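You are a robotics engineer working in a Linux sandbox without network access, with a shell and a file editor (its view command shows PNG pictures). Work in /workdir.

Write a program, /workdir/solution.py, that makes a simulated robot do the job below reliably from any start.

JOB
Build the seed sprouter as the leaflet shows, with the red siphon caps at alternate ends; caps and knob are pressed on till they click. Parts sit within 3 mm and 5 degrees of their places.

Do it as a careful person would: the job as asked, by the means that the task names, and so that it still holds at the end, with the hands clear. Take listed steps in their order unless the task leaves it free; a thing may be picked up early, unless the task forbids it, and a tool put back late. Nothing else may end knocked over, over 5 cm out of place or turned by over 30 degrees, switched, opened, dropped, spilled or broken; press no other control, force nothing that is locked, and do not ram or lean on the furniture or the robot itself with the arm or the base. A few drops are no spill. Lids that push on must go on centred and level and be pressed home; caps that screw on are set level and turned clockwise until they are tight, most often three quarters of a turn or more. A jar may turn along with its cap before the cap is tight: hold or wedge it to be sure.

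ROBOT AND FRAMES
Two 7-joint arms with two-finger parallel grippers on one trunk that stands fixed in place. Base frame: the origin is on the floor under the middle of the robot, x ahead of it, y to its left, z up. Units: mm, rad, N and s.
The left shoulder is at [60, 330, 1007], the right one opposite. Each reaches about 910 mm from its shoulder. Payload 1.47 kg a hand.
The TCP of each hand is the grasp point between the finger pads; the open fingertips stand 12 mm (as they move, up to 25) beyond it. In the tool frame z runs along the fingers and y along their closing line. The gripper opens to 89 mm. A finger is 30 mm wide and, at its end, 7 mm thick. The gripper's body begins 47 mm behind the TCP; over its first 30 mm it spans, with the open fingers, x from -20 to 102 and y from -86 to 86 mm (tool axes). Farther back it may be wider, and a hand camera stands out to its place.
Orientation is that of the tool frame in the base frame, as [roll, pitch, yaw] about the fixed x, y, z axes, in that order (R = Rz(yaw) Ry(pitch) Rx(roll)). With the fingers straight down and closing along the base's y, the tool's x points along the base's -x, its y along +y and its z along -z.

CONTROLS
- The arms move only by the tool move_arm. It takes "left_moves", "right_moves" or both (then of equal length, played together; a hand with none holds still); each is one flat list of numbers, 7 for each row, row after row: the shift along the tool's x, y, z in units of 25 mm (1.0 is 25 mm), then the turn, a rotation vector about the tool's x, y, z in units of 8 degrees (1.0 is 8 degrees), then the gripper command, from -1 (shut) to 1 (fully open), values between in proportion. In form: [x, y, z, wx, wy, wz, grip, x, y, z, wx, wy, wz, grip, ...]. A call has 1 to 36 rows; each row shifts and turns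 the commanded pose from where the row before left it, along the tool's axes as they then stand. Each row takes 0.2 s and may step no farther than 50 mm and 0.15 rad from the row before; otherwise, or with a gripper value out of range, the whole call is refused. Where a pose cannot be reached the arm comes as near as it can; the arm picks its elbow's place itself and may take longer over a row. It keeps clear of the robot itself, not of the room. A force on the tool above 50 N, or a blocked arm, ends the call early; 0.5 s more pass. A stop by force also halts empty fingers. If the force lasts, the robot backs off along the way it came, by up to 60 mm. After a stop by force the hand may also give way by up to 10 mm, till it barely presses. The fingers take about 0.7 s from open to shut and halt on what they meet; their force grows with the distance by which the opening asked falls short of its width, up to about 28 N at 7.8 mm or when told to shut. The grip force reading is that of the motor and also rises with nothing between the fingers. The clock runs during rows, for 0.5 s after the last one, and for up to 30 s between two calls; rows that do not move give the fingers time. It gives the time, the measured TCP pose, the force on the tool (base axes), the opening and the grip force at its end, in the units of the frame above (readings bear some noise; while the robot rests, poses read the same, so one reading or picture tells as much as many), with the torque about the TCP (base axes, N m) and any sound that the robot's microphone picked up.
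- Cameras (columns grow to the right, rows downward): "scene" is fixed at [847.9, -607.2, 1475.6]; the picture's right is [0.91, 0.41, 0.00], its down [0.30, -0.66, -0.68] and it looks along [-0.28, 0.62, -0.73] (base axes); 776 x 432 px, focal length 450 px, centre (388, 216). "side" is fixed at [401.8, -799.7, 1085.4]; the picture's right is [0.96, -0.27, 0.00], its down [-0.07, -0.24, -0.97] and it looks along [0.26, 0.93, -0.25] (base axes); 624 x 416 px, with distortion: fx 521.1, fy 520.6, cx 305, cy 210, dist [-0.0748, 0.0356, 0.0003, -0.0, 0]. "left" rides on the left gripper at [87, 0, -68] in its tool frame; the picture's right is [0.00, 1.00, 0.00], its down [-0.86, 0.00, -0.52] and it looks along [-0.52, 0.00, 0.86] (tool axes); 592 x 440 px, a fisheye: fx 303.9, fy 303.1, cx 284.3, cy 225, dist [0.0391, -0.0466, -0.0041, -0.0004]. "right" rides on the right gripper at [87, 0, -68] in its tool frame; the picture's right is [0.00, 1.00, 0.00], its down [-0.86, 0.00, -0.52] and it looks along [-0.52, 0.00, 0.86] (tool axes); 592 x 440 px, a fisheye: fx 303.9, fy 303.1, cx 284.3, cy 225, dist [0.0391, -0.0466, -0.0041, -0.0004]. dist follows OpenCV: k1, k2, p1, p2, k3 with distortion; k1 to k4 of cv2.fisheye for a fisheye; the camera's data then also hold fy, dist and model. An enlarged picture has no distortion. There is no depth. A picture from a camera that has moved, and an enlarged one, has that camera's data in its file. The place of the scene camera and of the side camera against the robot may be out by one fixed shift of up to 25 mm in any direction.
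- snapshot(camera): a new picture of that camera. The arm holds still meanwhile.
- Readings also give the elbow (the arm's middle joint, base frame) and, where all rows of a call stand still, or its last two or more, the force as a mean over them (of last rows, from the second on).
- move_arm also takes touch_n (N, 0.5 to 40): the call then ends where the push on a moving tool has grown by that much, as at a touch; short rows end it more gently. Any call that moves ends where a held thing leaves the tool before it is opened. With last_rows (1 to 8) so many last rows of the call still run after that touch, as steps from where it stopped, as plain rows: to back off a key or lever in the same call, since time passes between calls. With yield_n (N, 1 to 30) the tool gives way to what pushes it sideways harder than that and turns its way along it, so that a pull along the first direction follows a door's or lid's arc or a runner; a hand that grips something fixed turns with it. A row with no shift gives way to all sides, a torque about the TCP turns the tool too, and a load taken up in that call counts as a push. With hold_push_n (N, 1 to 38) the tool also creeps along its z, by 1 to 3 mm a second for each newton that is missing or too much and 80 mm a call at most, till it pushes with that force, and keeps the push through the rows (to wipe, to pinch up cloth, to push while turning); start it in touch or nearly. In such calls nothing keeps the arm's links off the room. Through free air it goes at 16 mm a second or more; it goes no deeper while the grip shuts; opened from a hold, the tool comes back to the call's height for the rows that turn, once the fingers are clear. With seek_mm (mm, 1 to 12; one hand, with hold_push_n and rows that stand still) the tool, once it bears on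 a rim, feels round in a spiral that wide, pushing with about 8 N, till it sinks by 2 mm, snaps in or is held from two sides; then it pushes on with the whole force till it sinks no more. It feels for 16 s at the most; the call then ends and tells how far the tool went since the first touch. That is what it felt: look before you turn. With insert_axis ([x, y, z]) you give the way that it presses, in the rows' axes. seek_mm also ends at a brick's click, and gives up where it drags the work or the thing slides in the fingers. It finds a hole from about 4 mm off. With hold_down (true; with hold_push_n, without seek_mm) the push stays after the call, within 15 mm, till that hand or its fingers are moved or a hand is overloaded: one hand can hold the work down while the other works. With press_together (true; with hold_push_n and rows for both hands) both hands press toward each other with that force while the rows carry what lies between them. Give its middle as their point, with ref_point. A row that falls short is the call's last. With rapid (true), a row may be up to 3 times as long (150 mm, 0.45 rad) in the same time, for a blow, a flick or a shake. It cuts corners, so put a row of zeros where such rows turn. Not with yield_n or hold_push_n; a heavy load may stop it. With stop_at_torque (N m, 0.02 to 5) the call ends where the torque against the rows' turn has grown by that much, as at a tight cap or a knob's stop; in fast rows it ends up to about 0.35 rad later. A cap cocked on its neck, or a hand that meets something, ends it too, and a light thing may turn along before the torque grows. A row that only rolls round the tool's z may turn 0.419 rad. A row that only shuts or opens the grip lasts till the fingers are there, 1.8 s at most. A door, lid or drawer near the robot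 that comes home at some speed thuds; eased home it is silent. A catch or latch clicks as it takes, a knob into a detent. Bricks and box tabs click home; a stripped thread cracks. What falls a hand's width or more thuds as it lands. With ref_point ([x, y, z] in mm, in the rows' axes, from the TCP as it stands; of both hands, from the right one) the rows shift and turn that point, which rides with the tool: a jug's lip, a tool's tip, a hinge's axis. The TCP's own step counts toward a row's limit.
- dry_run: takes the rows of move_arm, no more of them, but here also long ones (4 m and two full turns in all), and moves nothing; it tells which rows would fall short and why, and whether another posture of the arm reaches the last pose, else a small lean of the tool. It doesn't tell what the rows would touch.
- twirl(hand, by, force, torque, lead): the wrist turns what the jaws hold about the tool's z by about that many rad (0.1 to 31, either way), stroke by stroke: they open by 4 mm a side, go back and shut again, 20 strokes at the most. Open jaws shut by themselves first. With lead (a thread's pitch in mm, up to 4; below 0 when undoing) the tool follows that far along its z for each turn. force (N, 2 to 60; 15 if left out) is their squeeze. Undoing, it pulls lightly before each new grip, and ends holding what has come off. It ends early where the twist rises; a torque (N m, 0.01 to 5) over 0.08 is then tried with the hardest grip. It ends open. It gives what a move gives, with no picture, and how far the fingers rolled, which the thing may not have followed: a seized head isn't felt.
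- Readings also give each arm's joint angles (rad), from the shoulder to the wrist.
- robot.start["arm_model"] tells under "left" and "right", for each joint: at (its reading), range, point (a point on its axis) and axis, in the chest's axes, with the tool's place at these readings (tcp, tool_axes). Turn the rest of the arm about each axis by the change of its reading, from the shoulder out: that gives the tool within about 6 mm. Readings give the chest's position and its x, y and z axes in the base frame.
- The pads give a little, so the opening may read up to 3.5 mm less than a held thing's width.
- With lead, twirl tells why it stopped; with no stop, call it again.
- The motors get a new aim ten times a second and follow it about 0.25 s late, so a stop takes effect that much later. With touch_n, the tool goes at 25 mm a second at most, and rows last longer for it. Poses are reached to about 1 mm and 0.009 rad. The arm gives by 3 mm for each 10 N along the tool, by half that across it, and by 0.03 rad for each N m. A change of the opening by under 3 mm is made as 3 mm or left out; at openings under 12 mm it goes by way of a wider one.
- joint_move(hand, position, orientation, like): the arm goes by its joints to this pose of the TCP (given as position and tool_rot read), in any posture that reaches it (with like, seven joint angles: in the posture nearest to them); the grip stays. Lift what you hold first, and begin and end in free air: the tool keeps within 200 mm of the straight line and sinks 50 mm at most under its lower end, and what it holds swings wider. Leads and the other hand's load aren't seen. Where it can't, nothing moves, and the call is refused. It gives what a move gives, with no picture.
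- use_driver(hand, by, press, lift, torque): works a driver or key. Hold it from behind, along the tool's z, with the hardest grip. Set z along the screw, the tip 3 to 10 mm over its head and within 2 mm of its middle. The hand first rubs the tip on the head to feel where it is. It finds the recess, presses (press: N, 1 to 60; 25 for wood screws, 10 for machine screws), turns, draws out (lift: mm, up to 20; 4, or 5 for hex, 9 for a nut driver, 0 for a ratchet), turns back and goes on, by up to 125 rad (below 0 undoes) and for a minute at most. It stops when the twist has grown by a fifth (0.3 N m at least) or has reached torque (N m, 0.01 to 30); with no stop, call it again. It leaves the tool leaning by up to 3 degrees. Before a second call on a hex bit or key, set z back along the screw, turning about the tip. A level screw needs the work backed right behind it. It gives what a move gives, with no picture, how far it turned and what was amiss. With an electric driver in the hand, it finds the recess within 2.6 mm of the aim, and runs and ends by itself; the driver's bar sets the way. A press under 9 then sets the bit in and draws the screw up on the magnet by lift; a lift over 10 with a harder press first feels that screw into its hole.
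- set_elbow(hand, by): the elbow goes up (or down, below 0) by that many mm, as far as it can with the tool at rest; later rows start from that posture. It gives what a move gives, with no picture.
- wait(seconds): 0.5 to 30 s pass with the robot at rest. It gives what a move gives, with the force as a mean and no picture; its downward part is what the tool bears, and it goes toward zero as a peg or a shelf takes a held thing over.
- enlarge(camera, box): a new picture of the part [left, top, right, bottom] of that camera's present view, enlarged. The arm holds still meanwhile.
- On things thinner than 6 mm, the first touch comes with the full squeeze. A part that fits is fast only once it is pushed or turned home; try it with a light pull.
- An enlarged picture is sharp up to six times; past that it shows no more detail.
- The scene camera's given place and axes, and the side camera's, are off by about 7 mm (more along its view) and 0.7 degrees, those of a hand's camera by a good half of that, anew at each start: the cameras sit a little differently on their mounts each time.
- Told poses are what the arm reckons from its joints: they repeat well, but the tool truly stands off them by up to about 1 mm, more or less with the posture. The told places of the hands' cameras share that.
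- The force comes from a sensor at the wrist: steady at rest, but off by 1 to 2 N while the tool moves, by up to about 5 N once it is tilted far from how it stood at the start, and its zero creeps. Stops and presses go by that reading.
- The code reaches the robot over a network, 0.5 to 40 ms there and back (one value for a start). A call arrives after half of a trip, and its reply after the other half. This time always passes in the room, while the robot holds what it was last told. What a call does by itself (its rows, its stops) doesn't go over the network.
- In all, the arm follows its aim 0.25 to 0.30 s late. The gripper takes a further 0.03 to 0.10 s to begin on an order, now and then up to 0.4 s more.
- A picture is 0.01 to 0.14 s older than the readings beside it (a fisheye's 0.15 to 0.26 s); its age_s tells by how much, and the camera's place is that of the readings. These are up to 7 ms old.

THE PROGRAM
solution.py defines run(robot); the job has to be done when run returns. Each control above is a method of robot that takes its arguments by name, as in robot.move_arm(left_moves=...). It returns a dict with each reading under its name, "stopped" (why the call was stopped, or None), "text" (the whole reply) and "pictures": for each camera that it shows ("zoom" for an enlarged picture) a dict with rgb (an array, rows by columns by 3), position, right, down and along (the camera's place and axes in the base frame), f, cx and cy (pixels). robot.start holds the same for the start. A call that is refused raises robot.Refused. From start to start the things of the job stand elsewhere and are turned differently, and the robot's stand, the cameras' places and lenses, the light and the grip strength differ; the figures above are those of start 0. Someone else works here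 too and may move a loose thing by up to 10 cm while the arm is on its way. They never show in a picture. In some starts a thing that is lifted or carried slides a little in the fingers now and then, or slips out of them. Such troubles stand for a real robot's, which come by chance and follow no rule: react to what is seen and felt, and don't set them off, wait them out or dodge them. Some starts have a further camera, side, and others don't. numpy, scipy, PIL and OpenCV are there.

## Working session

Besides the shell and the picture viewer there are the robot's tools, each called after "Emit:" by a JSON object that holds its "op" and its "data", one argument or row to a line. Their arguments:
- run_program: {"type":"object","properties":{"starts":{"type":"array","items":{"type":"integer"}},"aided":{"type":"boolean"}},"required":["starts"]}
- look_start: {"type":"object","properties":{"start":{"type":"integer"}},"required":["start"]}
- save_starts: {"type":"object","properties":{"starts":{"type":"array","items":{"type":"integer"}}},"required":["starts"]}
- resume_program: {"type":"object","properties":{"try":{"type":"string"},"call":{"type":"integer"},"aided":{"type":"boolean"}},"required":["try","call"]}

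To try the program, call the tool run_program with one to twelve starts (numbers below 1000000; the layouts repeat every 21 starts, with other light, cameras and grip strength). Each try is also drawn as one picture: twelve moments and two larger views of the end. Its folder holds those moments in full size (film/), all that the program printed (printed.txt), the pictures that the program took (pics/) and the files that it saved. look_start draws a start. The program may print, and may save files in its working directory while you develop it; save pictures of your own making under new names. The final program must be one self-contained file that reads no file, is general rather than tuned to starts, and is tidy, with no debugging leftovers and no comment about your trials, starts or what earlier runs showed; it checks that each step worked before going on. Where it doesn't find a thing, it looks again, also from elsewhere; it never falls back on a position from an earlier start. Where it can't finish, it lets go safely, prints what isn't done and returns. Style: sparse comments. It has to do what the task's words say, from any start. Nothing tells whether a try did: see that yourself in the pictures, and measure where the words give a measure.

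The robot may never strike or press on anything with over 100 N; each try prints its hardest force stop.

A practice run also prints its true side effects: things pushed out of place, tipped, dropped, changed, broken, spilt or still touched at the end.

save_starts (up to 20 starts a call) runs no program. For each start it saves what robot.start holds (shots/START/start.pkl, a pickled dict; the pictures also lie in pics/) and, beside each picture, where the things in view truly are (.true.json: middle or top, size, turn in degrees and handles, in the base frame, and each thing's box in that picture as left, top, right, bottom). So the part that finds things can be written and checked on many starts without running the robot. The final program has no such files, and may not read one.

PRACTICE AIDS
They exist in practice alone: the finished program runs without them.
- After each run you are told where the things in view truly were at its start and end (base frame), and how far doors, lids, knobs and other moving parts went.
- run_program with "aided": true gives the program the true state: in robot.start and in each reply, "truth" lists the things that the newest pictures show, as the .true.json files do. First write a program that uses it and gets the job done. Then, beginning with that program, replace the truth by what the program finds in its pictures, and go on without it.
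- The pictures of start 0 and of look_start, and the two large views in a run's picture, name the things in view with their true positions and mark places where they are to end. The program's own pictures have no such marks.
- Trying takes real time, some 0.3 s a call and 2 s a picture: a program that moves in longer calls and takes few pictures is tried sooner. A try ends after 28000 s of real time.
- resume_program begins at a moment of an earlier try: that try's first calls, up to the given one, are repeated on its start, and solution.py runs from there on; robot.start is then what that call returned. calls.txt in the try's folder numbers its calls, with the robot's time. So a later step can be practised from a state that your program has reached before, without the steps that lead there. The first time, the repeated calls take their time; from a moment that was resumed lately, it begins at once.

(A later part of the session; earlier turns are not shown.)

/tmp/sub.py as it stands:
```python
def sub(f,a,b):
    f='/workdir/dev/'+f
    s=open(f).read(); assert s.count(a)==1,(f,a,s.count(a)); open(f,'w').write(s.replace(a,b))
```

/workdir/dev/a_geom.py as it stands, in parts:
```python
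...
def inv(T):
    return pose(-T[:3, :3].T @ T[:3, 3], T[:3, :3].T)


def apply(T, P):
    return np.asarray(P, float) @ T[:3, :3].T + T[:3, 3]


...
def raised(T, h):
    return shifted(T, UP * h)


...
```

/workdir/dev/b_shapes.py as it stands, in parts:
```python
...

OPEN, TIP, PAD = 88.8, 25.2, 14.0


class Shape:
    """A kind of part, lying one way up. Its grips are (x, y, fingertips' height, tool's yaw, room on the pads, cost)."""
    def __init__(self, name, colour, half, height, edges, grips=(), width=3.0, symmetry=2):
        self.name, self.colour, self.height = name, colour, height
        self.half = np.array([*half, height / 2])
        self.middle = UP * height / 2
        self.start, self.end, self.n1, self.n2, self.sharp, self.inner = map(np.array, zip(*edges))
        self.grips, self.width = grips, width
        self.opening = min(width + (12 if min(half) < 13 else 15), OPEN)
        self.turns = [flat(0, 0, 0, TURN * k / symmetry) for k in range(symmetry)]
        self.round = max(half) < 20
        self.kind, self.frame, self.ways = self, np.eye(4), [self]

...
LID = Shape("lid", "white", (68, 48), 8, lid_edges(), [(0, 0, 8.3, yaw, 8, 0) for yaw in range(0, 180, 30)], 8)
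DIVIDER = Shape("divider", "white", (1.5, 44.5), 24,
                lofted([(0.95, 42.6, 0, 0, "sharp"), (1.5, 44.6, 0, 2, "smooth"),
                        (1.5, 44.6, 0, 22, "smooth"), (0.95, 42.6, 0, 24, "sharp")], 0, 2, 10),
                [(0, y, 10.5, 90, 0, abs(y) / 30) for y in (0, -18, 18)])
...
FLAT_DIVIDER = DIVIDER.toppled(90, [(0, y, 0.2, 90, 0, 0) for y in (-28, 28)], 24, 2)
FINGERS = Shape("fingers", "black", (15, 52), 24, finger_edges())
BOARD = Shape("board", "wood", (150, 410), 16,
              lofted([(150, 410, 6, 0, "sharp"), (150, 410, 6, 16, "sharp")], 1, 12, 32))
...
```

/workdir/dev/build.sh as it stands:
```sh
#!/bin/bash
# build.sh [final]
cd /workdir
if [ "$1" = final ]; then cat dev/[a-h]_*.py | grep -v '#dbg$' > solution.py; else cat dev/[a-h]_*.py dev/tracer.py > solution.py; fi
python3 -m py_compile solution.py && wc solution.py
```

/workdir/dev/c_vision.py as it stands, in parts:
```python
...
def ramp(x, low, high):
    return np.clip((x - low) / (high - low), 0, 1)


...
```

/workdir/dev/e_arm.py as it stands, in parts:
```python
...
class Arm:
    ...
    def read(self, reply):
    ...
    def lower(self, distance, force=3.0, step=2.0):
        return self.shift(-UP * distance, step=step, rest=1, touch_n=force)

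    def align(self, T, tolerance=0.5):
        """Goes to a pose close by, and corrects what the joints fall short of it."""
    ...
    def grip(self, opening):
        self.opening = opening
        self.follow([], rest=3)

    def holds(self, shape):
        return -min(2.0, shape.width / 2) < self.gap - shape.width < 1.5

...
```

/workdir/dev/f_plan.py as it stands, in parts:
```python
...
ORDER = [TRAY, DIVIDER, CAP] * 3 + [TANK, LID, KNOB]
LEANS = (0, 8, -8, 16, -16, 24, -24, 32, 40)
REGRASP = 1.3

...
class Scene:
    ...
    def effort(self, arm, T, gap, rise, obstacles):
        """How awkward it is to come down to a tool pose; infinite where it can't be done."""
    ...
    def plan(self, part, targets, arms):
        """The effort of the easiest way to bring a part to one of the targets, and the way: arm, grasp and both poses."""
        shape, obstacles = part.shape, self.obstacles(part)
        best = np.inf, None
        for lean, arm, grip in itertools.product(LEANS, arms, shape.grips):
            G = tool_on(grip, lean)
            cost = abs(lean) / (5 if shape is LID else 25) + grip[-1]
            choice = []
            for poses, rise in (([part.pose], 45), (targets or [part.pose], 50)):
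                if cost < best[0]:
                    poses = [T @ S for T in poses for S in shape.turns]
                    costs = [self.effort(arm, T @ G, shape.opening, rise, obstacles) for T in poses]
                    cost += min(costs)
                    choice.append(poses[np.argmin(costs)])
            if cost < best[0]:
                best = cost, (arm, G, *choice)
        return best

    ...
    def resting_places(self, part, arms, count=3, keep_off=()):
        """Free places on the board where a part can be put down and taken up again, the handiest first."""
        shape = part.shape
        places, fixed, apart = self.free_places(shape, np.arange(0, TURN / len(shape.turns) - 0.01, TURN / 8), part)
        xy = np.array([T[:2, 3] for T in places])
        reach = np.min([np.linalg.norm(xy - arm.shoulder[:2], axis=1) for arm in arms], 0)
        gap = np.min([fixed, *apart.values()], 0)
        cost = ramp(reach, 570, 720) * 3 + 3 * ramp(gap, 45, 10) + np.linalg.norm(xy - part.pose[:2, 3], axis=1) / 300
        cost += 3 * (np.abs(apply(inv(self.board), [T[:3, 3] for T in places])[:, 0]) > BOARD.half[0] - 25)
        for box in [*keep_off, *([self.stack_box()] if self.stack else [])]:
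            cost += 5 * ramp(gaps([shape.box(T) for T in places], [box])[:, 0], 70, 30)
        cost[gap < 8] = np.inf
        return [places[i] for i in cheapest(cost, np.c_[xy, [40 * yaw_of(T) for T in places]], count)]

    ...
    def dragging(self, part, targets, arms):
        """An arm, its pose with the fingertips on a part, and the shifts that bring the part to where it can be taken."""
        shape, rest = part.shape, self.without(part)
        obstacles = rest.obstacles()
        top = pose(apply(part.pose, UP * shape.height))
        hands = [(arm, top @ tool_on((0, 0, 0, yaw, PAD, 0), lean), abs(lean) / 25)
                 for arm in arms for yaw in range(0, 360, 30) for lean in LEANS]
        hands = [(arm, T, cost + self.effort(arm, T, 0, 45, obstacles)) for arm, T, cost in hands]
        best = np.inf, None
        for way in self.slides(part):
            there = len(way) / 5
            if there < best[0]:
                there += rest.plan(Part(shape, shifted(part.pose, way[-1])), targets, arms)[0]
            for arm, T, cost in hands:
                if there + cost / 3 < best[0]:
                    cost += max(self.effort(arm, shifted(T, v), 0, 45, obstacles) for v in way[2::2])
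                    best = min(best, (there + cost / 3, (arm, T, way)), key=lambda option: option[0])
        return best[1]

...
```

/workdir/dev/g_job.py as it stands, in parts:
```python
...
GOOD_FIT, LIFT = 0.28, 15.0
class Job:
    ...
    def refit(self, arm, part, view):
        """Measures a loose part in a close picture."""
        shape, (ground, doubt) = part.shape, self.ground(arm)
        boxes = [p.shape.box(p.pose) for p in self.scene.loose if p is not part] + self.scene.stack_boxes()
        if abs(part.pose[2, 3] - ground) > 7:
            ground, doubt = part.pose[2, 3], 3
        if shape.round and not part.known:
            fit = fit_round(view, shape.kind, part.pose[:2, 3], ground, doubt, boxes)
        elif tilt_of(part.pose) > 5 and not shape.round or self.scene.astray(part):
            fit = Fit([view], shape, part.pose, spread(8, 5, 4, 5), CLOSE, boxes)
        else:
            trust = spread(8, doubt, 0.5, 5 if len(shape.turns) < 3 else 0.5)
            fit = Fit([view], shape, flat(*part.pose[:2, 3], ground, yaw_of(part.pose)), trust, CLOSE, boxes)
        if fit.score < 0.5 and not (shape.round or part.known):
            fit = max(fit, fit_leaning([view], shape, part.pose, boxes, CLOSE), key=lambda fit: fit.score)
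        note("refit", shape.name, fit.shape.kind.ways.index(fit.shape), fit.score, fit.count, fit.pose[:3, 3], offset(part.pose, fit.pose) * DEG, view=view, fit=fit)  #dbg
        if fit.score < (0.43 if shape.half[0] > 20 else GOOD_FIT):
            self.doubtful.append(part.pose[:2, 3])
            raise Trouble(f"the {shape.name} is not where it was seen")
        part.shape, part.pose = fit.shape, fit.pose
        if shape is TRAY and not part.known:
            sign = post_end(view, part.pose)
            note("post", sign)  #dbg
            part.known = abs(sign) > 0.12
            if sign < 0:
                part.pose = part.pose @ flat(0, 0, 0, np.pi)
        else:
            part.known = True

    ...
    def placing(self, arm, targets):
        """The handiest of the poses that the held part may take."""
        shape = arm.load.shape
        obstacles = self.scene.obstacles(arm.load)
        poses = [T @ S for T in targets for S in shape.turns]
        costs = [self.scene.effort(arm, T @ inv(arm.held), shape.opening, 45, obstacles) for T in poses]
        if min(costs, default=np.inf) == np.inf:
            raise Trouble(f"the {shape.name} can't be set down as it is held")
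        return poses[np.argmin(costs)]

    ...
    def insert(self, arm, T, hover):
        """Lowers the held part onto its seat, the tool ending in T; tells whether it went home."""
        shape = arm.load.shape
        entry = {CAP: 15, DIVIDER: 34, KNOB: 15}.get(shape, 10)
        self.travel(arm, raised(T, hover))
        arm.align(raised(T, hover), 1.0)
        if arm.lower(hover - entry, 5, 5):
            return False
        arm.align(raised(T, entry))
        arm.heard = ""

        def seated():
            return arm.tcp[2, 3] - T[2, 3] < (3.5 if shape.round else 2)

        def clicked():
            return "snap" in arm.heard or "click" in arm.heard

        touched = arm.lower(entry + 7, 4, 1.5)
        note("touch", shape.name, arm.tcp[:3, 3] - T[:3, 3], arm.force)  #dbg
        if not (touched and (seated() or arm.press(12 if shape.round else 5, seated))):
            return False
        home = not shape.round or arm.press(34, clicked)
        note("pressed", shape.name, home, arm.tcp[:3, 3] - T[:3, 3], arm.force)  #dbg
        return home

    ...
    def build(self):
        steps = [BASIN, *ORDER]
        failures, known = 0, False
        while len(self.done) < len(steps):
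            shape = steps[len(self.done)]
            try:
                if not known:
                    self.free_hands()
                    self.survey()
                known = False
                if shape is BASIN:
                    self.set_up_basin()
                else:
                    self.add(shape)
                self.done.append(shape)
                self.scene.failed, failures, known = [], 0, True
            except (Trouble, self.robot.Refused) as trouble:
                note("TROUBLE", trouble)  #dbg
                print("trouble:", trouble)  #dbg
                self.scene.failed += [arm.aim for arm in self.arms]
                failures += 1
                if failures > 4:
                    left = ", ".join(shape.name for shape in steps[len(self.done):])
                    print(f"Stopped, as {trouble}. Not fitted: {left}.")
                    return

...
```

View /tmp/m.png

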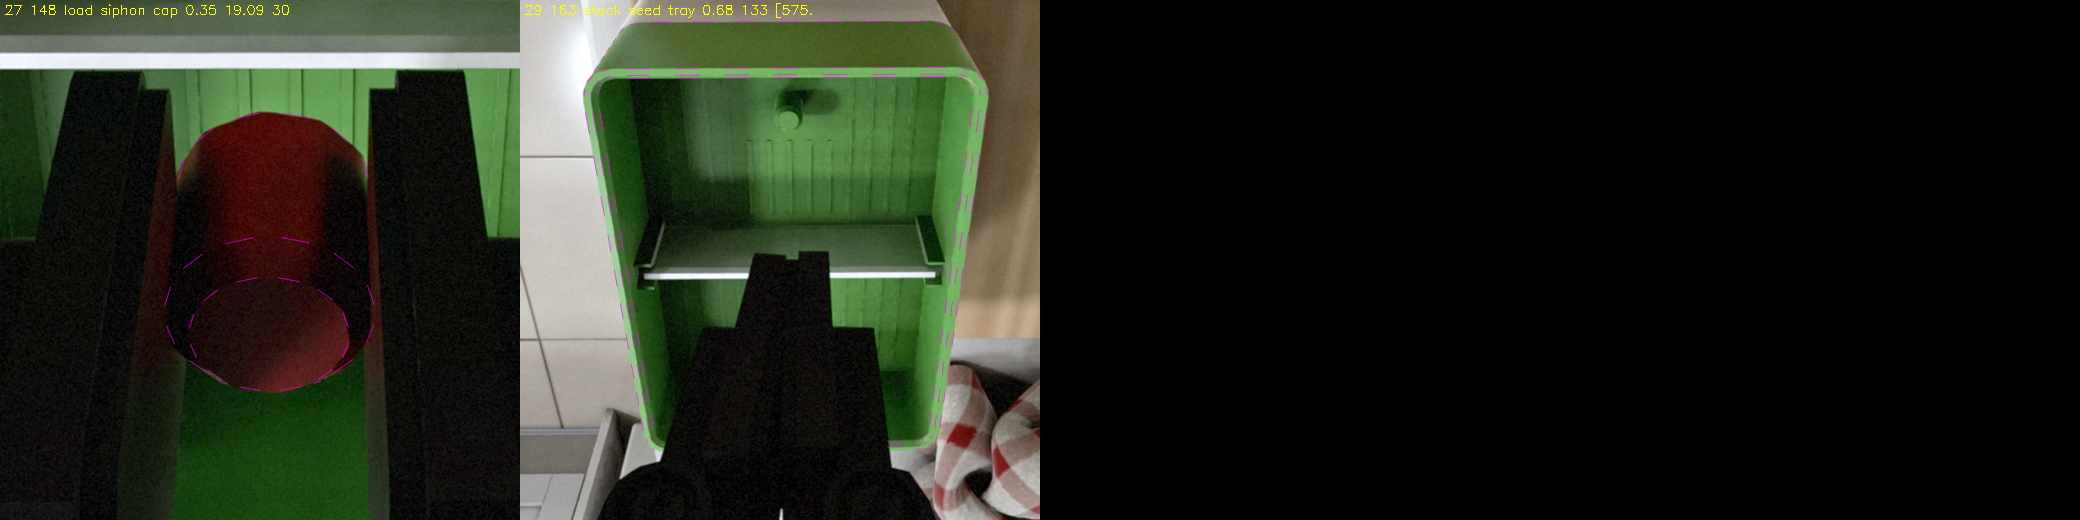

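```bash
cd /workdir && cat > /tmp/e.py <<'E'
exec(open('/tmp/sub.py').read())
sub('f_plan.py','''LEANS = (0, 8, -8, 16, -16, 24, -24, 32, 40)
''','')
sub('b_shapes.py','''OPEN, TIP, PAD = 88.8, 25.2, 14.0
''','''OPEN, TIP, PAD = 88.8, 25.2, 14.0
LEANS = {lean: abs(lean) / 25 for lean in (0, 8, -8, 16, -16, 24, -24, 32, 40)}
''')
sub('b_shapes.py','''        self.grips, self.width = grips, width
''','''        self.grips, self.width, self.leans = grips, width, LEANS
''')
sub('b_shapes.py','''FINGERS = Shape(''','''FLAT_DIVIDER.leans = {8: 0, -8: 0, 16: 0.7, -16: 0.7}
LID.leans = {lean: 5 * cost for lean, cost in LEANS.items()}
FINGERS = Shape(''')
sub('f_plan.py','itertools.product(LEANS, arms, shape.grips)','itertools.product(shape.leans, arms, shape.grips)')
sub('f_plan.py','cost = abs(lean) / (5 if shape is LID else 25) + grip[-1]','cost = shape.leans[lean] + grip[-1]')
sub('f_plan.py','''lean), abs(lean) / 25)
                 for arm in arms for yaw in range(0, 360, 30) for lean in LEANS]''','''lean), cost)
                 for arm in arms for yaw in range(0, 360, 30) for lean, cost in LEANS.items()]''')
sub('f_plan.py','''        cost += 3 * (np.abs(apply(inv(self.board), [T[:3, 3] for T in places])[:, 0]) > BOARD.half[0] - 25)
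''','''        cost += 3 * ramp(BOARD.half[0] - np.abs(apply(inv(self.board), [T[:3, 3] for T in places])[:, 0]), 60, 15)
''')
sub('g_job.py','''        if fit.score < 0.5 and not (shape.round or part.known):''','''        if fit.score < 0.6 and not (shape.round or shape is DIVIDER or part.known):''')
sub('g_job.py','''        if fit.score < (0.43 if shape.half[0] > 20 else GOOD_FIT):''','''        if fit.score < (GOOD_FIT if shape.round or shape is DIVIDER else 0.43):''')
sub('g_job.py','''        costs = [self.scene.effort(arm, T @ inv(arm.held), shape.opening, 45, obstacles) for T in poses]
''','''        costs = [self.scene.effort(arm, T @ inv(arm.held), shape.opening, 45, obstacles) + 0.03 * (i // len(shape.turns))
                 for i, T in enumerate(poses)]
''')
sub('g_job.py','''        arm.align(raised(T, hover), 1.0)
        if arm.lower(hover - entry, 5, 5):''','''        arm.align(raised(T, hover), 1.0)
        if not arm.holds(shape) or arm.lower(hover - entry, 5, 5):''')
sub('g_job.py','if failures > 4:','if failures > 6:')
E
python3 /tmp/e.py; dev/build.sh; python3 dev/plan_test.py 2>&1 | cut -c1-200
```

```text
 1813 11313 88592 solution.py
 1 [590.  50.] y90 6s | Bl0 Tl0 Dr8 Cl0 Tl0 Dr0 Cr0 Tl0 Dr0 Cl8 Tl0 Lr0 Kr8 8s
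 2 [578.  79.] y90 5s | Bl0 Tl0 Dr8 Cr0 Tl0 Dr8 Cl0 <1.8 Tl40(2.2)> Tl0 Dr8 Cr0 Tl0 <2.3 Ll16(4.0)> Ll0 Kr8 10s
 3 [578. 115.] y90 4s | Bl0 Tl0 Dr8 Cl0 Tl0 Dr8 Cl0 Tl0 Dr8 Cl8 Tl0 <3.3 Ll16(3.8)> Ll0 Kl8 10s
 4 [579. 101.] y90 4s Cr0 | Bl0 Tl0 Dr8 Cl0 Tl0 Dr8 Cl0 Tl16 Dr8 Cr8 Tl0 <2.0 Ll8(2.0)> Ll0 Kr8 7s
 5 [581.  61.] y90 5s Cr0 | Bl0 Tl0 Dr8 Cl0 Tl0 Dr0 Cl8 Tl0 Dr0 Cr0 Tl0 <2.3 Ll24(5.8)> Ll0 Kr8 8s
 6 [578.  80.] y90 4s Cr0 Cl0 Cl0 | Bl0 Tl0 Dr16 Cl8 Tl0 Dr8 Cl0 Tl16 Dr8 Cl0 Tl0 <2.2 Ll8(2.3)> Ll0 Kr8 7s
 7 [578. -37.] y90 3s Cl0 | Bl0 Tl0 Dr8 Cl0 Tl0 Dr8 Cr8 Tl8 Dr8 Cl0 Tl0 <2.2 Ll8(2.2)> Ll0 Kr0 6s
 8 [578.  74.] y90 5s | Bl0 Tl0 Dr8 Cl0 Tl0 Dr0 Cl8 Tl0 Dr0 Cr0 Tl0 <1.8 Lr8(1.9)> Ll0 Kr8 8s
 9 [577. 101.] y90 5s | Bl0 Tl0 <2.0 Dr8(2.0)> Dr0 Cl0 Tl0 Dr8 Cr0 <inf Tl40(1.7)> Tl0 Dr8 Cl8 Tl0 <2.4 Ll16(4.1)> Ll0 Kr8 11s
10 [582.  10.] y90 4s Cr0 | Bl0 Tl0 Dr0 Cr0 Tl0 Dr0 Cr0 Tl0 Dr0 Cr0 Tl0 Lr0 Kr0 6s
11 [ 576. -100.] y90 4s Kl0 | Bl0 Tl0 Dr8 Cr0 Tl0 Dr8 Cr8 Tl24 Dr16 Cl0 Tl0 Ll8(2.5) Kr0 7s
12 [578.   6.] y89 4s Cr0 | Bl8 Tl0 Dr0 Cr0 Tl0 Dr0 Cr0 Tl0 Dr0 Cr0 Tl0 Lr0 Kr0 6s
13 [579.  90.] y90 5s Cr0 | Bl0 Tl0 Dr8 Cr0 Tl0 Dr8 Cl8 Tl0 Dr8 Cr0 Tl0 <3.5 Ll16(3.5)> Ll0 Kl0 8s
15 [578. -30.] y90 3s Cl0 Cl0 | Bl0 Tl0 Dr8 Cr0 Tl0 Dr8 Cl0 Tl0 Dr8 Cl0 Tl0 <2.2 Ll8(2.2)> Ll0 Kr0 6s
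16 [580. -26.] y90 3s Cl8 Cl0 | Bl0 Tl0 Dr16 Cr0 Tl0 Dr8 Cl0 Tl16 Dr8 Cl0 Tl0 <2.3 Ll8(2.3)> Ll0 Kr0 6s
17 [622.   6.] y90 6s Cr0 | Bl0 Tl0 Dr8 Cr8 Tl0 Dr8 Cr0 Tl8 Dr8 Cr0 Tl0 <4.6 Lr16(5.0)> Lr0 Kr16 9s
18 [574.  88.] y90 4s Cr0 | Bl0 Tl0 Dr8 Cl0 Tl0 Dr8 Cl0 Tl0 Dr8 Cr0 Tl0 <3.3 Ll16(3.6)> Ll0 Kr8 7s
19 [576.  79.] y90 4s Cr0 | Bl0 Tl0 Dr16 Cl8 Tl0 Dr8 Cl0 Tl16 Dr8 Cl8 Tl0 <4.0 Ll16(4.0)> Ll0 Kr8 7s
```

Emit:
{"op": "run_program", "data": {
  "starts": [17,117,118,119,120,121,122,123,124,126,127,128],
  "aided": true
}}

```text
start 17: the program ran to its end; ended at 735 s after 438 calls; force stops 0; side effects: none; picture: runs/027_start17/film.png
truly, at the start (base frame, mm): drip basin middle [651.0, 130.0, 776.0], turned -7.0 degrees; seed tray middle [736.0, 283.0, 775.0], turned -90.0 degrees; divider middle [732.0, -155.0, 768.0], turned -90.0 degrees; seed tray middle [606.0, 283.0, 775.0], turned -90.0 degrees; divider middle [732.0, -200.0, 768.0], turned -90.0 degrees; seed tray middle [745.0, 544.0, 772.0], turned 104.0 degrees; divider middle [732.0, -245.0, 768.0], turned -90.0 degrees; water tank middle [589.0, 502.0, 775.0], turned 110.0 degrees; sprouter lid middle [760.0, -41.0, 765.0], turned -92.0 degrees; siphon cap middle [532.0, 19.0, 764.0], turned -27.0 degrees; siphon cap middle [627.0, -22.0, 764.0], turned 115.0 degrees; siphon cap middle [624.0, -138.0, 764.0], turned 137.0 degrees; lid knob middle [818.0, -286.0, 767.0], turned 38.0 degrees; sprouter board middle [670.0, 115.0, 752.0], turned -90.0 degrees
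truly, at the end (base frame, mm): drip basin middle [623.0, 6.0, 776.0], turned -90.0 degrees; seed tray middle [622.0, 6.0, 843.0], turned 90.0 degrees; divider middle [623.0, 7.0, 809.0], turned -90.0 degrees; seed tray middle [622.0, 7.0, 810.0], turned -90.0 degrees; divider middle [622.0, 6.0, 842.0], turned -90.0 degrees; seed tray middle [622.0, 6.0, 876.0], turned -90.0 degrees; divider middle [621.0, 6.0, 875.0], turned -90.0 degrees; water tank middle [622.0, 6.0, 909.0], turned 90.0 degrees; sprouter lid middle [622.0, 6.0, 931.0], turned -90.0 degrees; siphon cap middle [622.0, -37.0, 805.0], turned 62.0 degrees; siphon cap middle [622.0, -38.0, 871.0], turned 176.0 degrees; siphon cap middle [622.0, 50.0, 838.0], turned -59.0 degrees; lid knob middle [622.0, 6.0, 942.0], turned 87.0 degrees; door lever middle [389.0, 772.0, 1021.0], turned to -0.0 degrees (shut 0.0, open 40.0)
truly, parts that move: door lever turns from 0 (shut) to 40 (open) degrees: -0 at the start, -0 to -0 on the way, -0 at the end
trouble: the left hand was stopped on its way
trouble: there is no clear way for the hand
calls 438 pictures 99 cpu 60

start 117: the program ran to its end; ended at 622 s after 378 calls; force stops 0; side effects: none; picture: runs/027_start117/film.png
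truly, at the start (base frame, mm): drip basin middle [727.0, 24.0, 776.0], turned -91.0 degrees; seed tray middle [740.0, 192.0, 775.0], turned -91.0 degrees; divider middle [730.0, -246.0, 768.0], turned -91.0 degrees; seed tray middle [610.0, 193.0, 775.0], turned -91.0 degrees; divider middle [729.0, -291.0, 768.0], turned -91.0 degrees; seed tray middle [777.0, 438.0, 774.0], turned -108.0 degrees; divider middle [729.0, -336.0, 768.0], turned -91.0 degrees; water tank middle [619.0, 399.0, 775.0], turned 73.0 degrees; sprouter lid middle [731.0, -144.0, 765.0], turned -91.0 degrees; siphon cap middle [581.0, -30.0, 764.0], turned 53.0 degrees; siphon cap middle [654.0, -147.0, 764.0], turned 165.0 degrees; siphon cap middle [544.0, -183.0, 764.0], turned -59.0 degrees; lid knob middle [627.0, -350.0, 767.0], turned 16.0 degrees; sprouter board middle [672.0, 25.0, 752.0], turned -91.0 degrees; checked napkin middle [720.0, -492.0, 761.0], its own corners [[727.0, -446.0, 741.0], [617.0, -470.0, 742.0], [745.0, -499.0, 780.0], [809.0, -546.0, 741.0]], 27% lying open
truly, at the end (base frame, mm): drip basin middle [579.0, 4.0, 776.0], turned -91.0 degrees; seed tray middle [578.0, 4.0, 843.0], turned 89.0 degrees; divider middle [578.0, 4.0, 809.0], turned -90.0 degrees; seed tray middle [578.0, 4.0, 810.0], turned -91.0 degrees; divider middle [578.0, 4.0, 842.0], turned -91.0 degrees; seed tray middle [578.0, 3.0, 876.0], turned -91.0 degrees; divider middle [578.0, 4.0, 875.0], turned -91.0 degrees; water tank middle [577.0, 3.0, 909.0], turned 89.0 degrees; sprouter lid middle [577.0, 2.0, 931.0], turned -91.0 degrees; siphon cap middle [577.0, -41.0, 871.0], turned 101.0 degrees; siphon cap middle [578.0, -40.0, 805.0], turned -106.0 degrees; siphon cap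 middle [579.0, 48.0, 838.0], turned 0.0 degrees; lid knob middle [577.0, 2.0, 942.0], turned 61.0 degrees; door lever middle [389.0, 672.0, 1021.0], turned to -0.0 degrees (shut 0.0, open 40.0); door middle [100.0, 672.0, 999.0], turned to 0.0 degrees (shut 0.0, open 100.0)
truly, parts that move: door lever turns from 0 (shut) to 40 (open) degrees: -0 at the start, -0 to -0 on the way, -0 at the end; door turns from 0 (shut) to 100 (open) degrees: 0 at the start, 0 to 0 on the way, 0 at the end
calls 378 pictures 80 cpu 40

start 118: the program ran to its end; ended at 824 s after 471 calls; force stops 0; side effects: none; picture: runs/027_start118/film.png
truly, at the start (base frame, mm): drip basin middle [699.0, 180.0, 776.0], turned -96.0 degrees; seed tray middle [740.0, 338.0, 775.0], turned -90.0 degrees; divider middle [734.0, -100.0, 768.0], turned -90.0 degrees; seed tray middle [610.0, 338.0, 775.0], turned -90.0 degrees; divider middle [734.0, -145.0, 768.0], turned -90.0 degrees; seed tray middle [761.0, 516.0, 775.0], turned -59.0 degrees; divider middle [734.0, -190.0, 768.0], turned -90.0 degrees; water tank middle [592.0, 539.0, 775.0], turned -162.0 degrees; sprouter lid middle [739.0, 36.0, 765.0], turned -174.0 degrees; siphon cap middle [565.0, 28.0, 764.0], turned 92.0 degrees; siphon cap middle [645.0, -24.0, 764.0], turned 1.0 degrees; siphon cap middle [555.0, -125.0, 764.0], turned -144.0 degrees; lid knob middle [598.0, -102.0, 767.0], turned -166.0 degrees; sprouter board middle [674.0, 170.0, 752.0], turned -90.0 degrees
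truly, at the end (base frame, mm): drip basin middle [580.0, 90.0, 776.0], turned -90.0 degrees; seed tray middle [579.0, 90.0, 843.0], turned 90.0 degrees; divider middle [580.0, 90.0, 809.0], turned -90.0 degrees; seed tray middle [579.0, 90.0, 810.0], turned -90.0 degrees; divider middle [580.0, 91.0, 842.0], turned -90.0 degrees; seed tray middle [578.0, 90.0, 876.0], turned -90.0 degrees; divider middle [579.0, 90.0, 875.0], turned -90.0 degrees; water tank middle [578.0, 90.0, 909.0], turned 90.0 degrees; sprouter lid middle [578.0, 90.0, 931.0], turned 90.0 degrees; siphon cap middle [579.0, 46.0, 871.0], turned -107.0 degrees; siphon cap middle [580.0, 46.0, 805.0], turned 107.0 degrees; siphon cap middle [579.0, 134.0, 838.0], turned -71.0 degrees; lid knob middle [578.0, 90.0, 942.0], turned -152.0 degrees
truly, parts that move: door lever turns from 0 (shut) to 40 (open) degrees: -0 at the start, -0 to -0 on the way, -0 at the end
trouble: the left hand was stopped on its way
trouble: the divider is not where it was seen
trouble: the right hand was stopped on its way
calls 471 pictures 108 cpu 80

start 119: the program ran to its end; ended at 990 s after 565 calls; force stops 0; side effects: none; picture: runs/027_start119/film.png
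truly, at the start (base frame, mm): drip basin middle [593.0, 179.0, 776.0], turned 147.0 degrees; seed tray middle [740.0, 338.0, 775.0], turned -90.0 degrees; divider middle [734.0, -100.0, 768.0], turned -90.0 degrees; seed tray middle [610.0, 338.0, 775.0], turned -90.0 degrees; divider middle [734.0, -145.0, 768.0], turned -90.0 degrees; seed tray middle [761.0, 593.0, 773.0], turned 124.0 degrees; divider middle [734.0, -190.0, 768.0], turned -90.0 degrees; water tank middle [588.0, 514.0, 775.0], turned 78.0 degrees; sprouter lid middle [734.0, 2.0, 765.0], turned -90.0 degrees; siphon cap middle [546.0, 15.0, 764.0], turned -180.0 degrees; siphon cap middle [570.0, -29.0, 764.0], turned 147.0 degrees; siphon cap middle [611.0, -112.0, 764.0], turned -74.0 degrees; lid knob middle [741.0, -288.0, 751.0], turned 155.0 degrees; sprouter board middle [674.0, 170.0, 752.0], turned -90.0 degrees
truly, at the end (base frame, mm): drip basin middle [580.0, 79.0, 776.0], turned 90.0 degrees; seed tray middle [579.0, 79.0, 843.0], turned 91.0 degrees; divider middle [580.0, 79.0, 809.0], turned -90.0 degrees; seed tray middle [579.0, 79.0, 810.0], turned -90.0 degrees; divider middle [580.0, 79.0, 842.0], turned -90.0 degrees; seed tray middle [579.0, 79.0, 876.0], turned -89.0 degrees; divider middle [580.0, 79.0, 875.0], turned -89.0 degrees; water tank middle [579.0, 78.0, 909.0], turned 91.0 degrees; sprouter lid middle [578.0, 79.0, 931.0], turned 91.0 degrees; siphon cap middle [579.0, 123.0, 838.0], turned 166.0 degrees; siphon cap middle [579.0, 35.0, 805.0], turned 146.0 degrees; siphon cap middle [580.0, 35.0, 871.0], turned -14.0 degrees; lid knob middle [578.0, 79.0, 942.0], turned 115.0 degrees
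truly, parts that move: door lever turns from 0 (shut) to 40 (open) degrees: -0 at the start, -0 to -0 on the way, -0 at the end
trouble: the seed tray is not where it was seen
trouble: the divider did not come up
trouble: the left hand was stopped on its way
trouble: the left hand was stopped on its way
calls 565 pictures 135 cpu 100

start 120: the program ran to its end; ended at 767 s after 435 calls; force stops 0; side effects: none; picture: runs/027_start120/film.png
truly, at the start (base frame, mm): drip basin middle [729.0, 220.0, 776.0], turned -90.0 degrees; seed tray middle [740.0, 388.0, 775.0], turned -90.0 degrees; divider middle [734.0, -50.0, 768.0], turned -90.0 degrees; seed tray middle [577.0, 211.0, 775.0], turned 6.0 degrees; divider middle [734.0, -95.0, 768.0], turned -90.0 degrees; seed tray middle [782.0, 540.0, 775.0], turned 175.0 degrees; divider middle [734.0, -140.0, 768.0], turned -90.0 degrees; water tank middle [594.0, 648.0, 772.0], turned -64.0 degrees; sprouter lid middle [734.0, 52.0, 765.0], turned -90.0 degrees; siphon cap middle [570.0, 96.0, 764.0], turned -173.0 degrees; siphon cap middle [583.0, 23.0, 764.0], turned 79.0 degrees; siphon cap middle [560.0, -38.0, 764.0], turned 93.0 degrees; lid knob middle [563.0, -174.0, 767.0], turned -28.0 degrees; sprouter board middle [674.0, 220.0, 752.0], turned -90.0 degrees
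truly, at the end (base frame, mm): drip basin middle [581.0, -30.0, 776.0], turned -90.0 degrees; seed tray middle [581.0, -29.0, 843.0], turned 90.0 degrees; divider middle [581.0, -29.0, 809.0], turned -91.0 degrees; seed tray middle [581.0, -29.0, 810.0], turned -90.0 degrees; divider middle [582.0, -29.0, 842.0], turned -91.0 degrees; seed tray middle [580.0, -30.0, 876.0], turned -90.0 degrees; divider middle [580.0, -30.0, 875.0], turned -91.0 degrees; water tank middle [581.0, -31.0, 909.0], turned -90.0 degrees; sprouter lid middle [581.0, -31.0, 931.0], turned -90.0 degrees; siphon cap middle [581.0, -73.0, 805.0], turned -144.0 degrees; siphon cap middle [581.0, 15.0, 838.0], turned -9.0 degrees; siphon cap middle [580.0, -74.0, 871.0], turned 46.0 degrees; lid knob middle [581.0, -31.0, 942.0], turned 92.0 degrees; sprouter board middle [674.0, 220.0, 752.0], turned -90.0 degrees
truly, parts that move: door lever turns from 0 (shut) to 40 (open) degrees: -0 at the start, -0 to -0 on the way, -0 at the end
trouble: the seed tray is not where it was seen
trouble: the left hand was stopped on its way
calls 435 pictures 102 cpu 66

start 121: the program ran to its end; ended at 692 s after 398 calls; force stops 0; side effects: none; picture: runs/027_start121/film.png
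truly, at the start (base frame, mm): drip basin middle [675.0, 181.0, 776.0], turned 179.0 degrees; seed tray middle [740.0, 381.0, 775.0], turned -90.0 degrees; divider middle [735.0, -57.0, 768.0], turned -90.0 degrees; seed tray middle [610.0, 381.0, 775.0], turned -90.0 degrees; divider middle [735.0, -102.0, 768.0], turned -90.0 degrees; seed tray middle [795.0, 590.0, 775.0], turned 60.0 degrees; divider middle [736.0, -147.0, 768.0], turned -90.0 degrees; water tank middle [599.0, 637.0, 772.0], turned -170.0 degrees; sprouter lid middle [735.0, 45.0, 765.0], turned -90.0 degrees; siphon cap middle [550.0, 119.0, 764.0], turned -154.0 degrees; siphon cap middle [559.0, 40.0, 764.0], turned -60.0 degrees; siphon cap middle [637.0, -60.0, 764.0], turned 33.0 degrees; lid knob middle [666.0, -193.0, 767.0], turned -11.0 degrees; sprouter board middle [675.0, 213.0, 752.0], turned -90.0 degrees; checked napkin middle [720.0, -292.0, 761.0], its own corners [[727.0, -247.0, 741.0], [617.0, -270.0, 742.0], [745.0, -300.0, 780.0], [809.0, -346.0, 741.0]], 27% lying open
truly, at the end (base frame, mm): drip basin middle [581.0, -26.0, 776.0], turned 90.0 degrees; seed tray middle [581.0, -26.0, 843.0], turned 90.0 degrees; divider middle [582.0, -26.0, 809.0], turned -90.0 degrees; seed tray middle [581.0, -27.0, 810.0], turned -90.0 degrees; divider middle [581.0, -26.0, 842.0], turned -90.0 degrees; seed tray middle [580.0, -27.0, 876.0], turned -90.0 degrees; divider middle [580.0, -27.0, 875.0], turned -90.0 degrees; water tank middle [579.0, -27.0, 909.0], turned 90.0 degrees; sprouter lid middle [579.0, -27.0, 931.0], turned -90.0 degrees; siphon cap middle [581.0, -71.0, 805.0], turned -109.0 degrees; siphon cap middle [581.0, 18.0, 838.0], turned 179.0 degrees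; siphon cap middle [580.0, -71.0, 871.0], turned 47.0 degrees; lid knob middle [579.0, -27.0, 942.0], turned 20.0 degrees; sprouter board middle [675.0, 213.0, 752.0], turned -90.0 degrees
truly, parts that move: door lever turns from 0 (shut) to 40 (open) degrees: -0 at the start, -0 to -0 on the way, -0 at the end
calls 398 pictures 86 cpu 45

start 122: the program ran to its end; ended at 721 s after 423 calls; force stops 0; side effects: none; picture: runs/027_start122/film.png
truly, at the start (base frame, mm): drip basin middle [651.0, 130.0, 776.0], turned -7.0 degrees; seed tray middle [736.0, 283.0, 775.0], turned -90.0 degrees; divider middle [732.0, -155.0, 768.0], turned -90.0 degrees; seed tray middle [606.0, 283.0, 775.0], turned -90.0 degrees; divider middle [732.0, -200.0, 768.0], turned -90.0 degrees; seed tray middle [745.0, 544.0, 772.0], turned 104.0 degrees; divider middle [732.0, -245.0, 768.0], turned -90.0 degrees; water tank middle [589.0, 502.0, 775.0], turned 110.0 degrees; sprouter lid middle [760.0, -41.0, 765.0], turned -92.0 degrees; siphon cap middle [532.0, 19.0, 764.0], turned -27.0 degrees; siphon cap middle [627.0, -22.0, 764.0], turned 115.0 degrees; siphon cap middle [624.0, -138.0, 764.0], turned 137.0 degrees; lid knob middle [818.0, -286.0, 767.0], turned 38.0 degrees
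truly, at the end (base frame, mm): drip basin middle [622.0, 7.0, 776.0], turned -90.0 degrees; seed tray middle [622.0, 7.0, 843.0], turned 90.0 degrees; divider middle [623.0, 7.0, 809.0], turned -90.0 degrees; seed tray middle [622.0, 7.0, 810.0], turned -90.0 degrees; divider middle [621.0, 7.0, 842.0], turned -90.0 degrees; seed tray middle [621.0, 7.0, 876.0], turned -90.0 degrees; divider middle [622.0, 7.0, 875.0], turned -90.0 degrees; water tank middle [621.0, 6.0, 909.0], turned 90.0 degrees; sprouter lid middle [620.0, 7.0, 931.0], turned -90.0 degrees; siphon cap middle [622.0, -37.0, 805.0], turned 63.0 degrees; siphon cap middle [621.0, -37.0, 871.0], turned -170.0 degrees; siphon cap middle [622.0, 51.0, 838.0], turned -58.0 degrees; lid knob middle [620.0, 7.0, 942.0], turned 82.0 degrees; door lever middle [389.0, 772.0, 1021.0], turned to -0.0 degrees (shut 0.0, open 40.0)
truly, parts that move: door lever turns from 0 (shut) to 40 (open) degrees: -0 at the start, -0 to -0 on the way, -0 at the end
trouble: there is no clear way for the hand
calls 423 pictures 89 cpu 49

start 123: the program ran to its end; ended at 863 s after 504 calls; force stops 0; side effects: none; picture: runs/027_start123/film.png
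truly, at the start (base frame, mm): drip basin middle [726.0, 157.0, 776.0], turned -90.0 degrees; seed tray middle [737.0, 325.0, 775.0], turned -90.0 degrees; divider middle [731.0, -113.0, 768.0], turned -90.0 degrees; seed tray middle [585.0, 280.0, 775.0], turned 21.0 degrees; divider middle [731.0, -158.0, 768.0], turned -90.0 degrees; seed tray middle [784.0, 481.0, 775.0], turned -165.0 degrees; divider middle [731.0, -203.0, 768.0], turned -90.0 degrees; water tank middle [587.0, 517.0, 775.0], turned -121.0 degrees; sprouter lid middle [731.0, -11.0, 765.0], turned -90.0 degrees; siphon cap middle [603.0, 3.0, 764.0], turned 159.0 degrees; siphon cap middle [588.0, -31.0, 764.0], turned 59.0 degrees; siphon cap middle [615.0, -127.0, 764.0], turned -160.0 degrees; lid knob middle [565.0, -187.0, 767.0], turned 149.0 degrees; checked napkin middle [720.0, -392.0, 761.0], its own corners [[727.0, -347.0, 741.0], [617.0, -370.0, 742.0], [745.0, -400.0, 780.0], [809.0, -446.0, 741.0]], 27% lying open; sprouter board middle [671.0, 157.0, 752.0], turned -90.0 degrees
truly, at the end (base frame, mm): drip basin middle [576.0, 27.0, 776.0], turned -91.0 degrees; seed tray middle [575.0, 26.0, 843.0], turned 89.0 degrees; divider middle [576.0, 27.0, 809.0], turned -91.0 degrees; seed tray middle [575.0, 26.0, 810.0], turned -91.0 degrees; divider middle [574.0, 26.0, 842.0], turned -90.0 degrees; seed tray middle [574.0, 26.0, 876.0], turned -90.0 degrees; divider middle [575.0, 26.0, 875.0], turned -90.0 degrees; water tank middle [574.0, 25.0, 909.0], turned -90.0 degrees; sprouter lid middle [574.0, 26.0, 931.0], turned 90.0 degrees; siphon cap middle [574.0, -18.0, 871.0], turned 162.0 degrees; siphon cap middle [574.0, -18.0, 805.0], turned 119.0 degrees; siphon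 cap middle [575.0, 70.0, 838.0], turned -8.0 degrees; lid knob middle [574.0, 26.0, 942.0], turned 164.0 degrees; door lever middle [389.0, 772.0, 1021.0], turned to -0.0 degrees (shut 0.0, open 40.0)
truly, parts that move: door lever turns from 0 (shut) to 40 (open) degrees: -0 at the start, -0 to -0 on the way, -0 at the end
trouble: the left hand was stopped on its way
trouble: the divider did not come up
trouble: the right arm fell short
calls 504 pictures 113 cpu 74

start 124: the program ran to its end; ended at 696 s after 411 calls; force stops 0; side effects: none; picture: runs/027_start124/film.png
truly, at the start (base frame, mm): drip basin middle [726.0, 170.0, 776.0], turned -90.0 degrees; seed tray middle [736.0, 338.0, 775.0], turned -90.0 degrees; divider middle [732.0, -100.0, 768.0], turned -90.0 degrees; seed tray middle [577.0, 260.0, 775.0], turned 78.0 degrees; divider middle [732.0, -145.0, 768.0], turned -90.0 degrees; seed tray middle [769.0, 573.0, 775.0], turned 101.0 degrees; divider middle [732.0, -190.0, 768.0], turned -90.0 degrees; water tank middle [583.0, 495.0, 775.0], turned 94.0 degrees; sprouter lid middle [756.0, 3.0, 765.0], turned 83.0 degrees; siphon cap middle [588.0, 62.0, 764.0], turned -68.0 degrees; siphon cap middle [662.0, -28.0, 764.0], turned -141.0 degrees; siphon cap middle [564.0, -66.0, 764.0], turned 160.0 degrees; lid knob middle [707.0, -224.0, 767.0], turned -164.0 degrees; sprouter board middle [671.0, 170.0, 752.0], turned -90.0 degrees
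truly, at the end (base frame, mm): drip basin middle [577.0, 80.0, 776.0], turned -90.0 degrees; seed tray middle [576.0, 81.0, 843.0], turned -90.0 degrees; divider middle [576.0, 80.0, 809.0], turned -90.0 degrees; seed tray middle [576.0, 81.0, 810.0], turned 90.0 degrees; divider middle [576.0, 81.0, 842.0], turned -90.0 degrees; seed tray middle [575.0, 80.0, 876.0], turned 90.0 degrees; divider middle [576.0, 80.0, 875.0], turned -90.0 degrees; water tank middle [575.0, 80.0, 909.0], turned 90.0 degrees; sprouter lid middle [575.0, 79.0, 931.0], turned 90.0 degrees; siphon cap middle [575.0, 124.0, 871.0], turned -137.0 degrees; siphon cap middle [576.0, 125.0, 805.0], turned 159.0 degrees; siphon cap middle [576.0, 37.0, 838.0], turned 145.0 degrees; lid knob middle [575.0, 79.0, 942.0], turned -134.0 degrees
truly, parts that move: door lever turns from 0 (shut) to 40 (open) degrees: -0 at the start, -0 to -0 on the way, -0 at the end
trouble: the siphon cap is not where it was seen
calls 411 pictures 91 cpu 60

start 126: the program ran to its end; ended at 606 s after 378 calls; force stops 0; side effects: none; picture: runs/027_start126/film.png
truly, at the start (base frame, mm): drip basin middle [682.0, 23.0, 776.0], turned 69.0 degrees; seed tray middle [735.0, 184.0, 775.0], turned -90.0 degrees; divider middle [730.0, -254.0, 768.0], turned -90.0 degrees; seed tray middle [605.0, 184.0, 775.0], turned -90.0 degrees; divider middle [730.0, -299.0, 768.0], turned -90.0 degrees; seed tray middle [764.0, 368.0, 775.0], turned 178.0 degrees; divider middle [730.0, -344.0, 768.0], turned -90.0 degrees; water tank middle [588.0, 446.0, 771.0], turned -29.0 degrees; sprouter lid middle [741.0, -176.0, 765.0], turned -173.0 degrees; siphon cap middle [565.0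, -39.0, 764.0], turned -29.0 degrees; siphon cap middle [578.0, -108.0, 764.0], turned -135.0 degrees; siphon cap middle [604.0, -246.0, 764.0], turned 90.0 degrees; lid knob middle [816.0, -299.0, 767.0], turned 5.0 degrees; sprouter board middle [669.0, 16.0, 752.0], turned -90.0 degrees
truly, at the end (base frame, mm): drip basin middle [575.0, 8.0, 776.0], turned 91.0 degrees; seed tray middle [575.0, 8.0, 843.0], turned 90.0 degrees; divider middle [576.0, 8.0, 809.0], turned -90.0 degrees; seed tray middle [575.0, 8.0, 810.0], turned -90.0 degrees; divider middle [575.0, 8.0, 842.0], turned -90.0 degrees; seed tray middle [575.0, 8.0, 876.0], turned -90.0 degrees; divider middle [575.0, 8.0, 875.0], turned -90.0 degrees; water tank middle [575.0, 7.0, 909.0], turned -90.0 degrees; sprouter lid middle [574.0, 7.0, 931.0], turned -90.0 degrees; siphon cap middle [575.0, 52.0, 838.0], turned 16.0 degrees; siphon cap middle [575.0, -36.0, 805.0], turned -136.0 degrees; siphon cap middle [575.0, -36.0, 871.0], turned 165.0 degrees; lid knob middle [574.0, 7.0, 942.0], turned 51.0 degrees; door lever middle [389.0, 672.0, 1021.0], turned to -0.0 degrees (shut 0.0, open 40.0); door middle [100.0, 672.0, 999.0], turned to 0.0 degrees (shut 0.0, open 100.0)
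truly, parts that move: door lever turns from 0 (shut) to 40 (open) degrees: -0 at the start, -0 to -0 on the way, -0 at the end; door turns from 0 (shut) to 100 (open) degrees: 0 at the start, 0 to 0 on the way, 0 at the end
calls 378 pictures 80 cpu 39

start 127: the program ran to its end; ended at 697 s after 407 calls; force stops 0; side effects: none; picture: runs/027_start127/film.png
truly, at the start (base frame, mm): drip basin middle [729.0, 70.0, 776.0], turned -90.0 degrees; seed tray middle [740.0, 238.0, 775.0], turned -90.0 degrees; divider middle [734.0, -200.0, 768.0], turned -90.0 degrees; seed tray middle [582.0, 208.0, 775.0], turned -172.0 degrees; divider middle [734.0, -245.0, 768.0], turned -90.0 degrees; seed tray middle [778.0, 415.0, 775.0], turned -79.0 degrees; divider middle [734.0, -290.0, 768.0], turned -90.0 degrees; water tank middle [583.0, 379.0, 775.0], turned -169.0 degrees; sprouter lid middle [717.0, -83.0, 765.0], turned -165.0 degrees; siphon cap middle [576.0, -72.0, 764.0], turned 83.0 degrees; siphon cap middle [579.0, -128.0, 764.0], turned 98.0 degrees; siphon cap middle [557.0, -204.0, 764.0], turned -93.0 degrees; lid knob middle [635.0, -255.0, 767.0], turned 87.0 degrees; sprouter board middle [674.0, 70.0, 752.0], turned -90.0 degrees
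truly, at the end (base frame, mm): drip basin middle [591.0, 52.0, 776.0], turned -90.0 degrees; seed tray middle [590.0, 52.0, 843.0], turned -89.0 degrees; divider middle [591.0, 52.0, 809.0], turned -90.0 degrees; seed tray middle [590.0, 52.0, 810.0], turned 90.0 degrees; divider middle [590.0, 51.0, 842.0], turned -89.0 degrees; seed tray middle [590.0, 52.0, 876.0], turned 90.0 degrees; divider middle [590.0, 52.0, 875.0], turned -90.0 degrees; water tank middle [589.0, 51.0, 909.0], turned 90.0 degrees; sprouter lid middle [588.0, 51.0, 931.0], turned -90.0 degrees; siphon cap middle [590.0, 96.0, 805.0], turned 53.0 degrees; siphon cap middle [591.0, 8.0, 838.0], turned 155.0 degrees; siphon cap middle [589.0, 96.0, 871.0], turned -138.0 degrees; lid knob middle [588.0, 51.0, 942.0], turned 72.0 degrees; door lever middle [389.0, 722.0, 1021.0], turned to -0.0 degrees (shut 0.0, open 40.0)
truly, parts that move: door lever turns from 0 (shut) to 40 (open) degrees: -0 at the start, -0 to -0 on the way, -0 at the end
trouble: the left hand was stopped on its way
trouble: the right hand was stopped on its way
calls 407 pictures 97 cpu 55

start 128: the program ran to its end; ended at 719 s after 412 calls; force stops 0; side effects: none; picture: runs/027_start128/film.png
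truly, at the start (base frame, mm): drip basin middle [695.0, 117.0, 776.0], turned -27.0 degrees; seed tray middle [740.0, 288.0, 775.0], turned -90.0 degrees; divider middle [734.0, -150.0, 768.0], turned -90.0 degrees; seed tray middle [610.0, 288.0, 775.0], turned -90.0 degrees; divider middle [734.0, -195.0, 768.0], turned -90.0 degrees; seed tray middle [835.0, 488.0, 773.0], turned -136.0 degrees; divider middle [734.0, -240.0, 768.0], turned -90.0 degrees; water tank middle [562.0, 460.0, 775.0], turned 99.0 degrees; sprouter lid middle [734.0, -48.0, 765.0], turned -90.0 degrees; siphon cap middle [646.0, -57.0, 764.0], turned 14.0 degrees; siphon cap middle [550.0, -79.0, 764.0], turned -37.0 degrees; siphon cap middle [636.0, -105.0, 764.0], turned 11.0 degrees; lid knob middle [760.0, -287.0, 767.0], turned -174.0 degrees; sprouter board middle [674.0, 120.0, 752.0], turned -90.0 degrees
truly, at the end (base frame, mm): drip basin middle [582.0, 69.0, 776.0], turned -90.0 degrees; seed tray middle [584.0, 68.0, 843.0], turned 90.0 degrees; divider middle [584.0, 69.0, 809.0], turned -91.0 degrees; seed tray middle [583.0, 68.0, 810.0], turned -90.0 degrees; divider middle [584.0, 68.0, 842.0], turned -90.0 degrees; seed tray middle [583.0, 68.0, 876.0], turned -90.0 degrees; divider middle [584.0, 68.0, 875.0], turned -90.0 degrees; water tank middle [583.0, 68.0, 909.0], turned 90.0 degrees; sprouter lid middle [582.0, 67.0, 931.0], turned -90.0 degrees; siphon cap middle [583.0, 24.0, 805.0], turned 118.0 degrees; siphon cap middle [584.0, 112.0, 838.0], turned -52.0 degrees; siphon cap middle [583.0, 24.0, 871.0], turned 70.0 degrees; lid knob middle [582.0, 67.0, 942.0], turned -84.0 degrees; door lever middle [389.0, 772.0, 1021.0], turned to -0.0 degrees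 (shut 0.0, open 40.0)
truly, parts that move: door lever turns from 0 (shut) to 40 (open) degrees: -0 at the start, -0 to -0 on the way, -0 at the end
trouble: the seed tray is not where it was seen
calls 412 pictures 94 cpu 60
```

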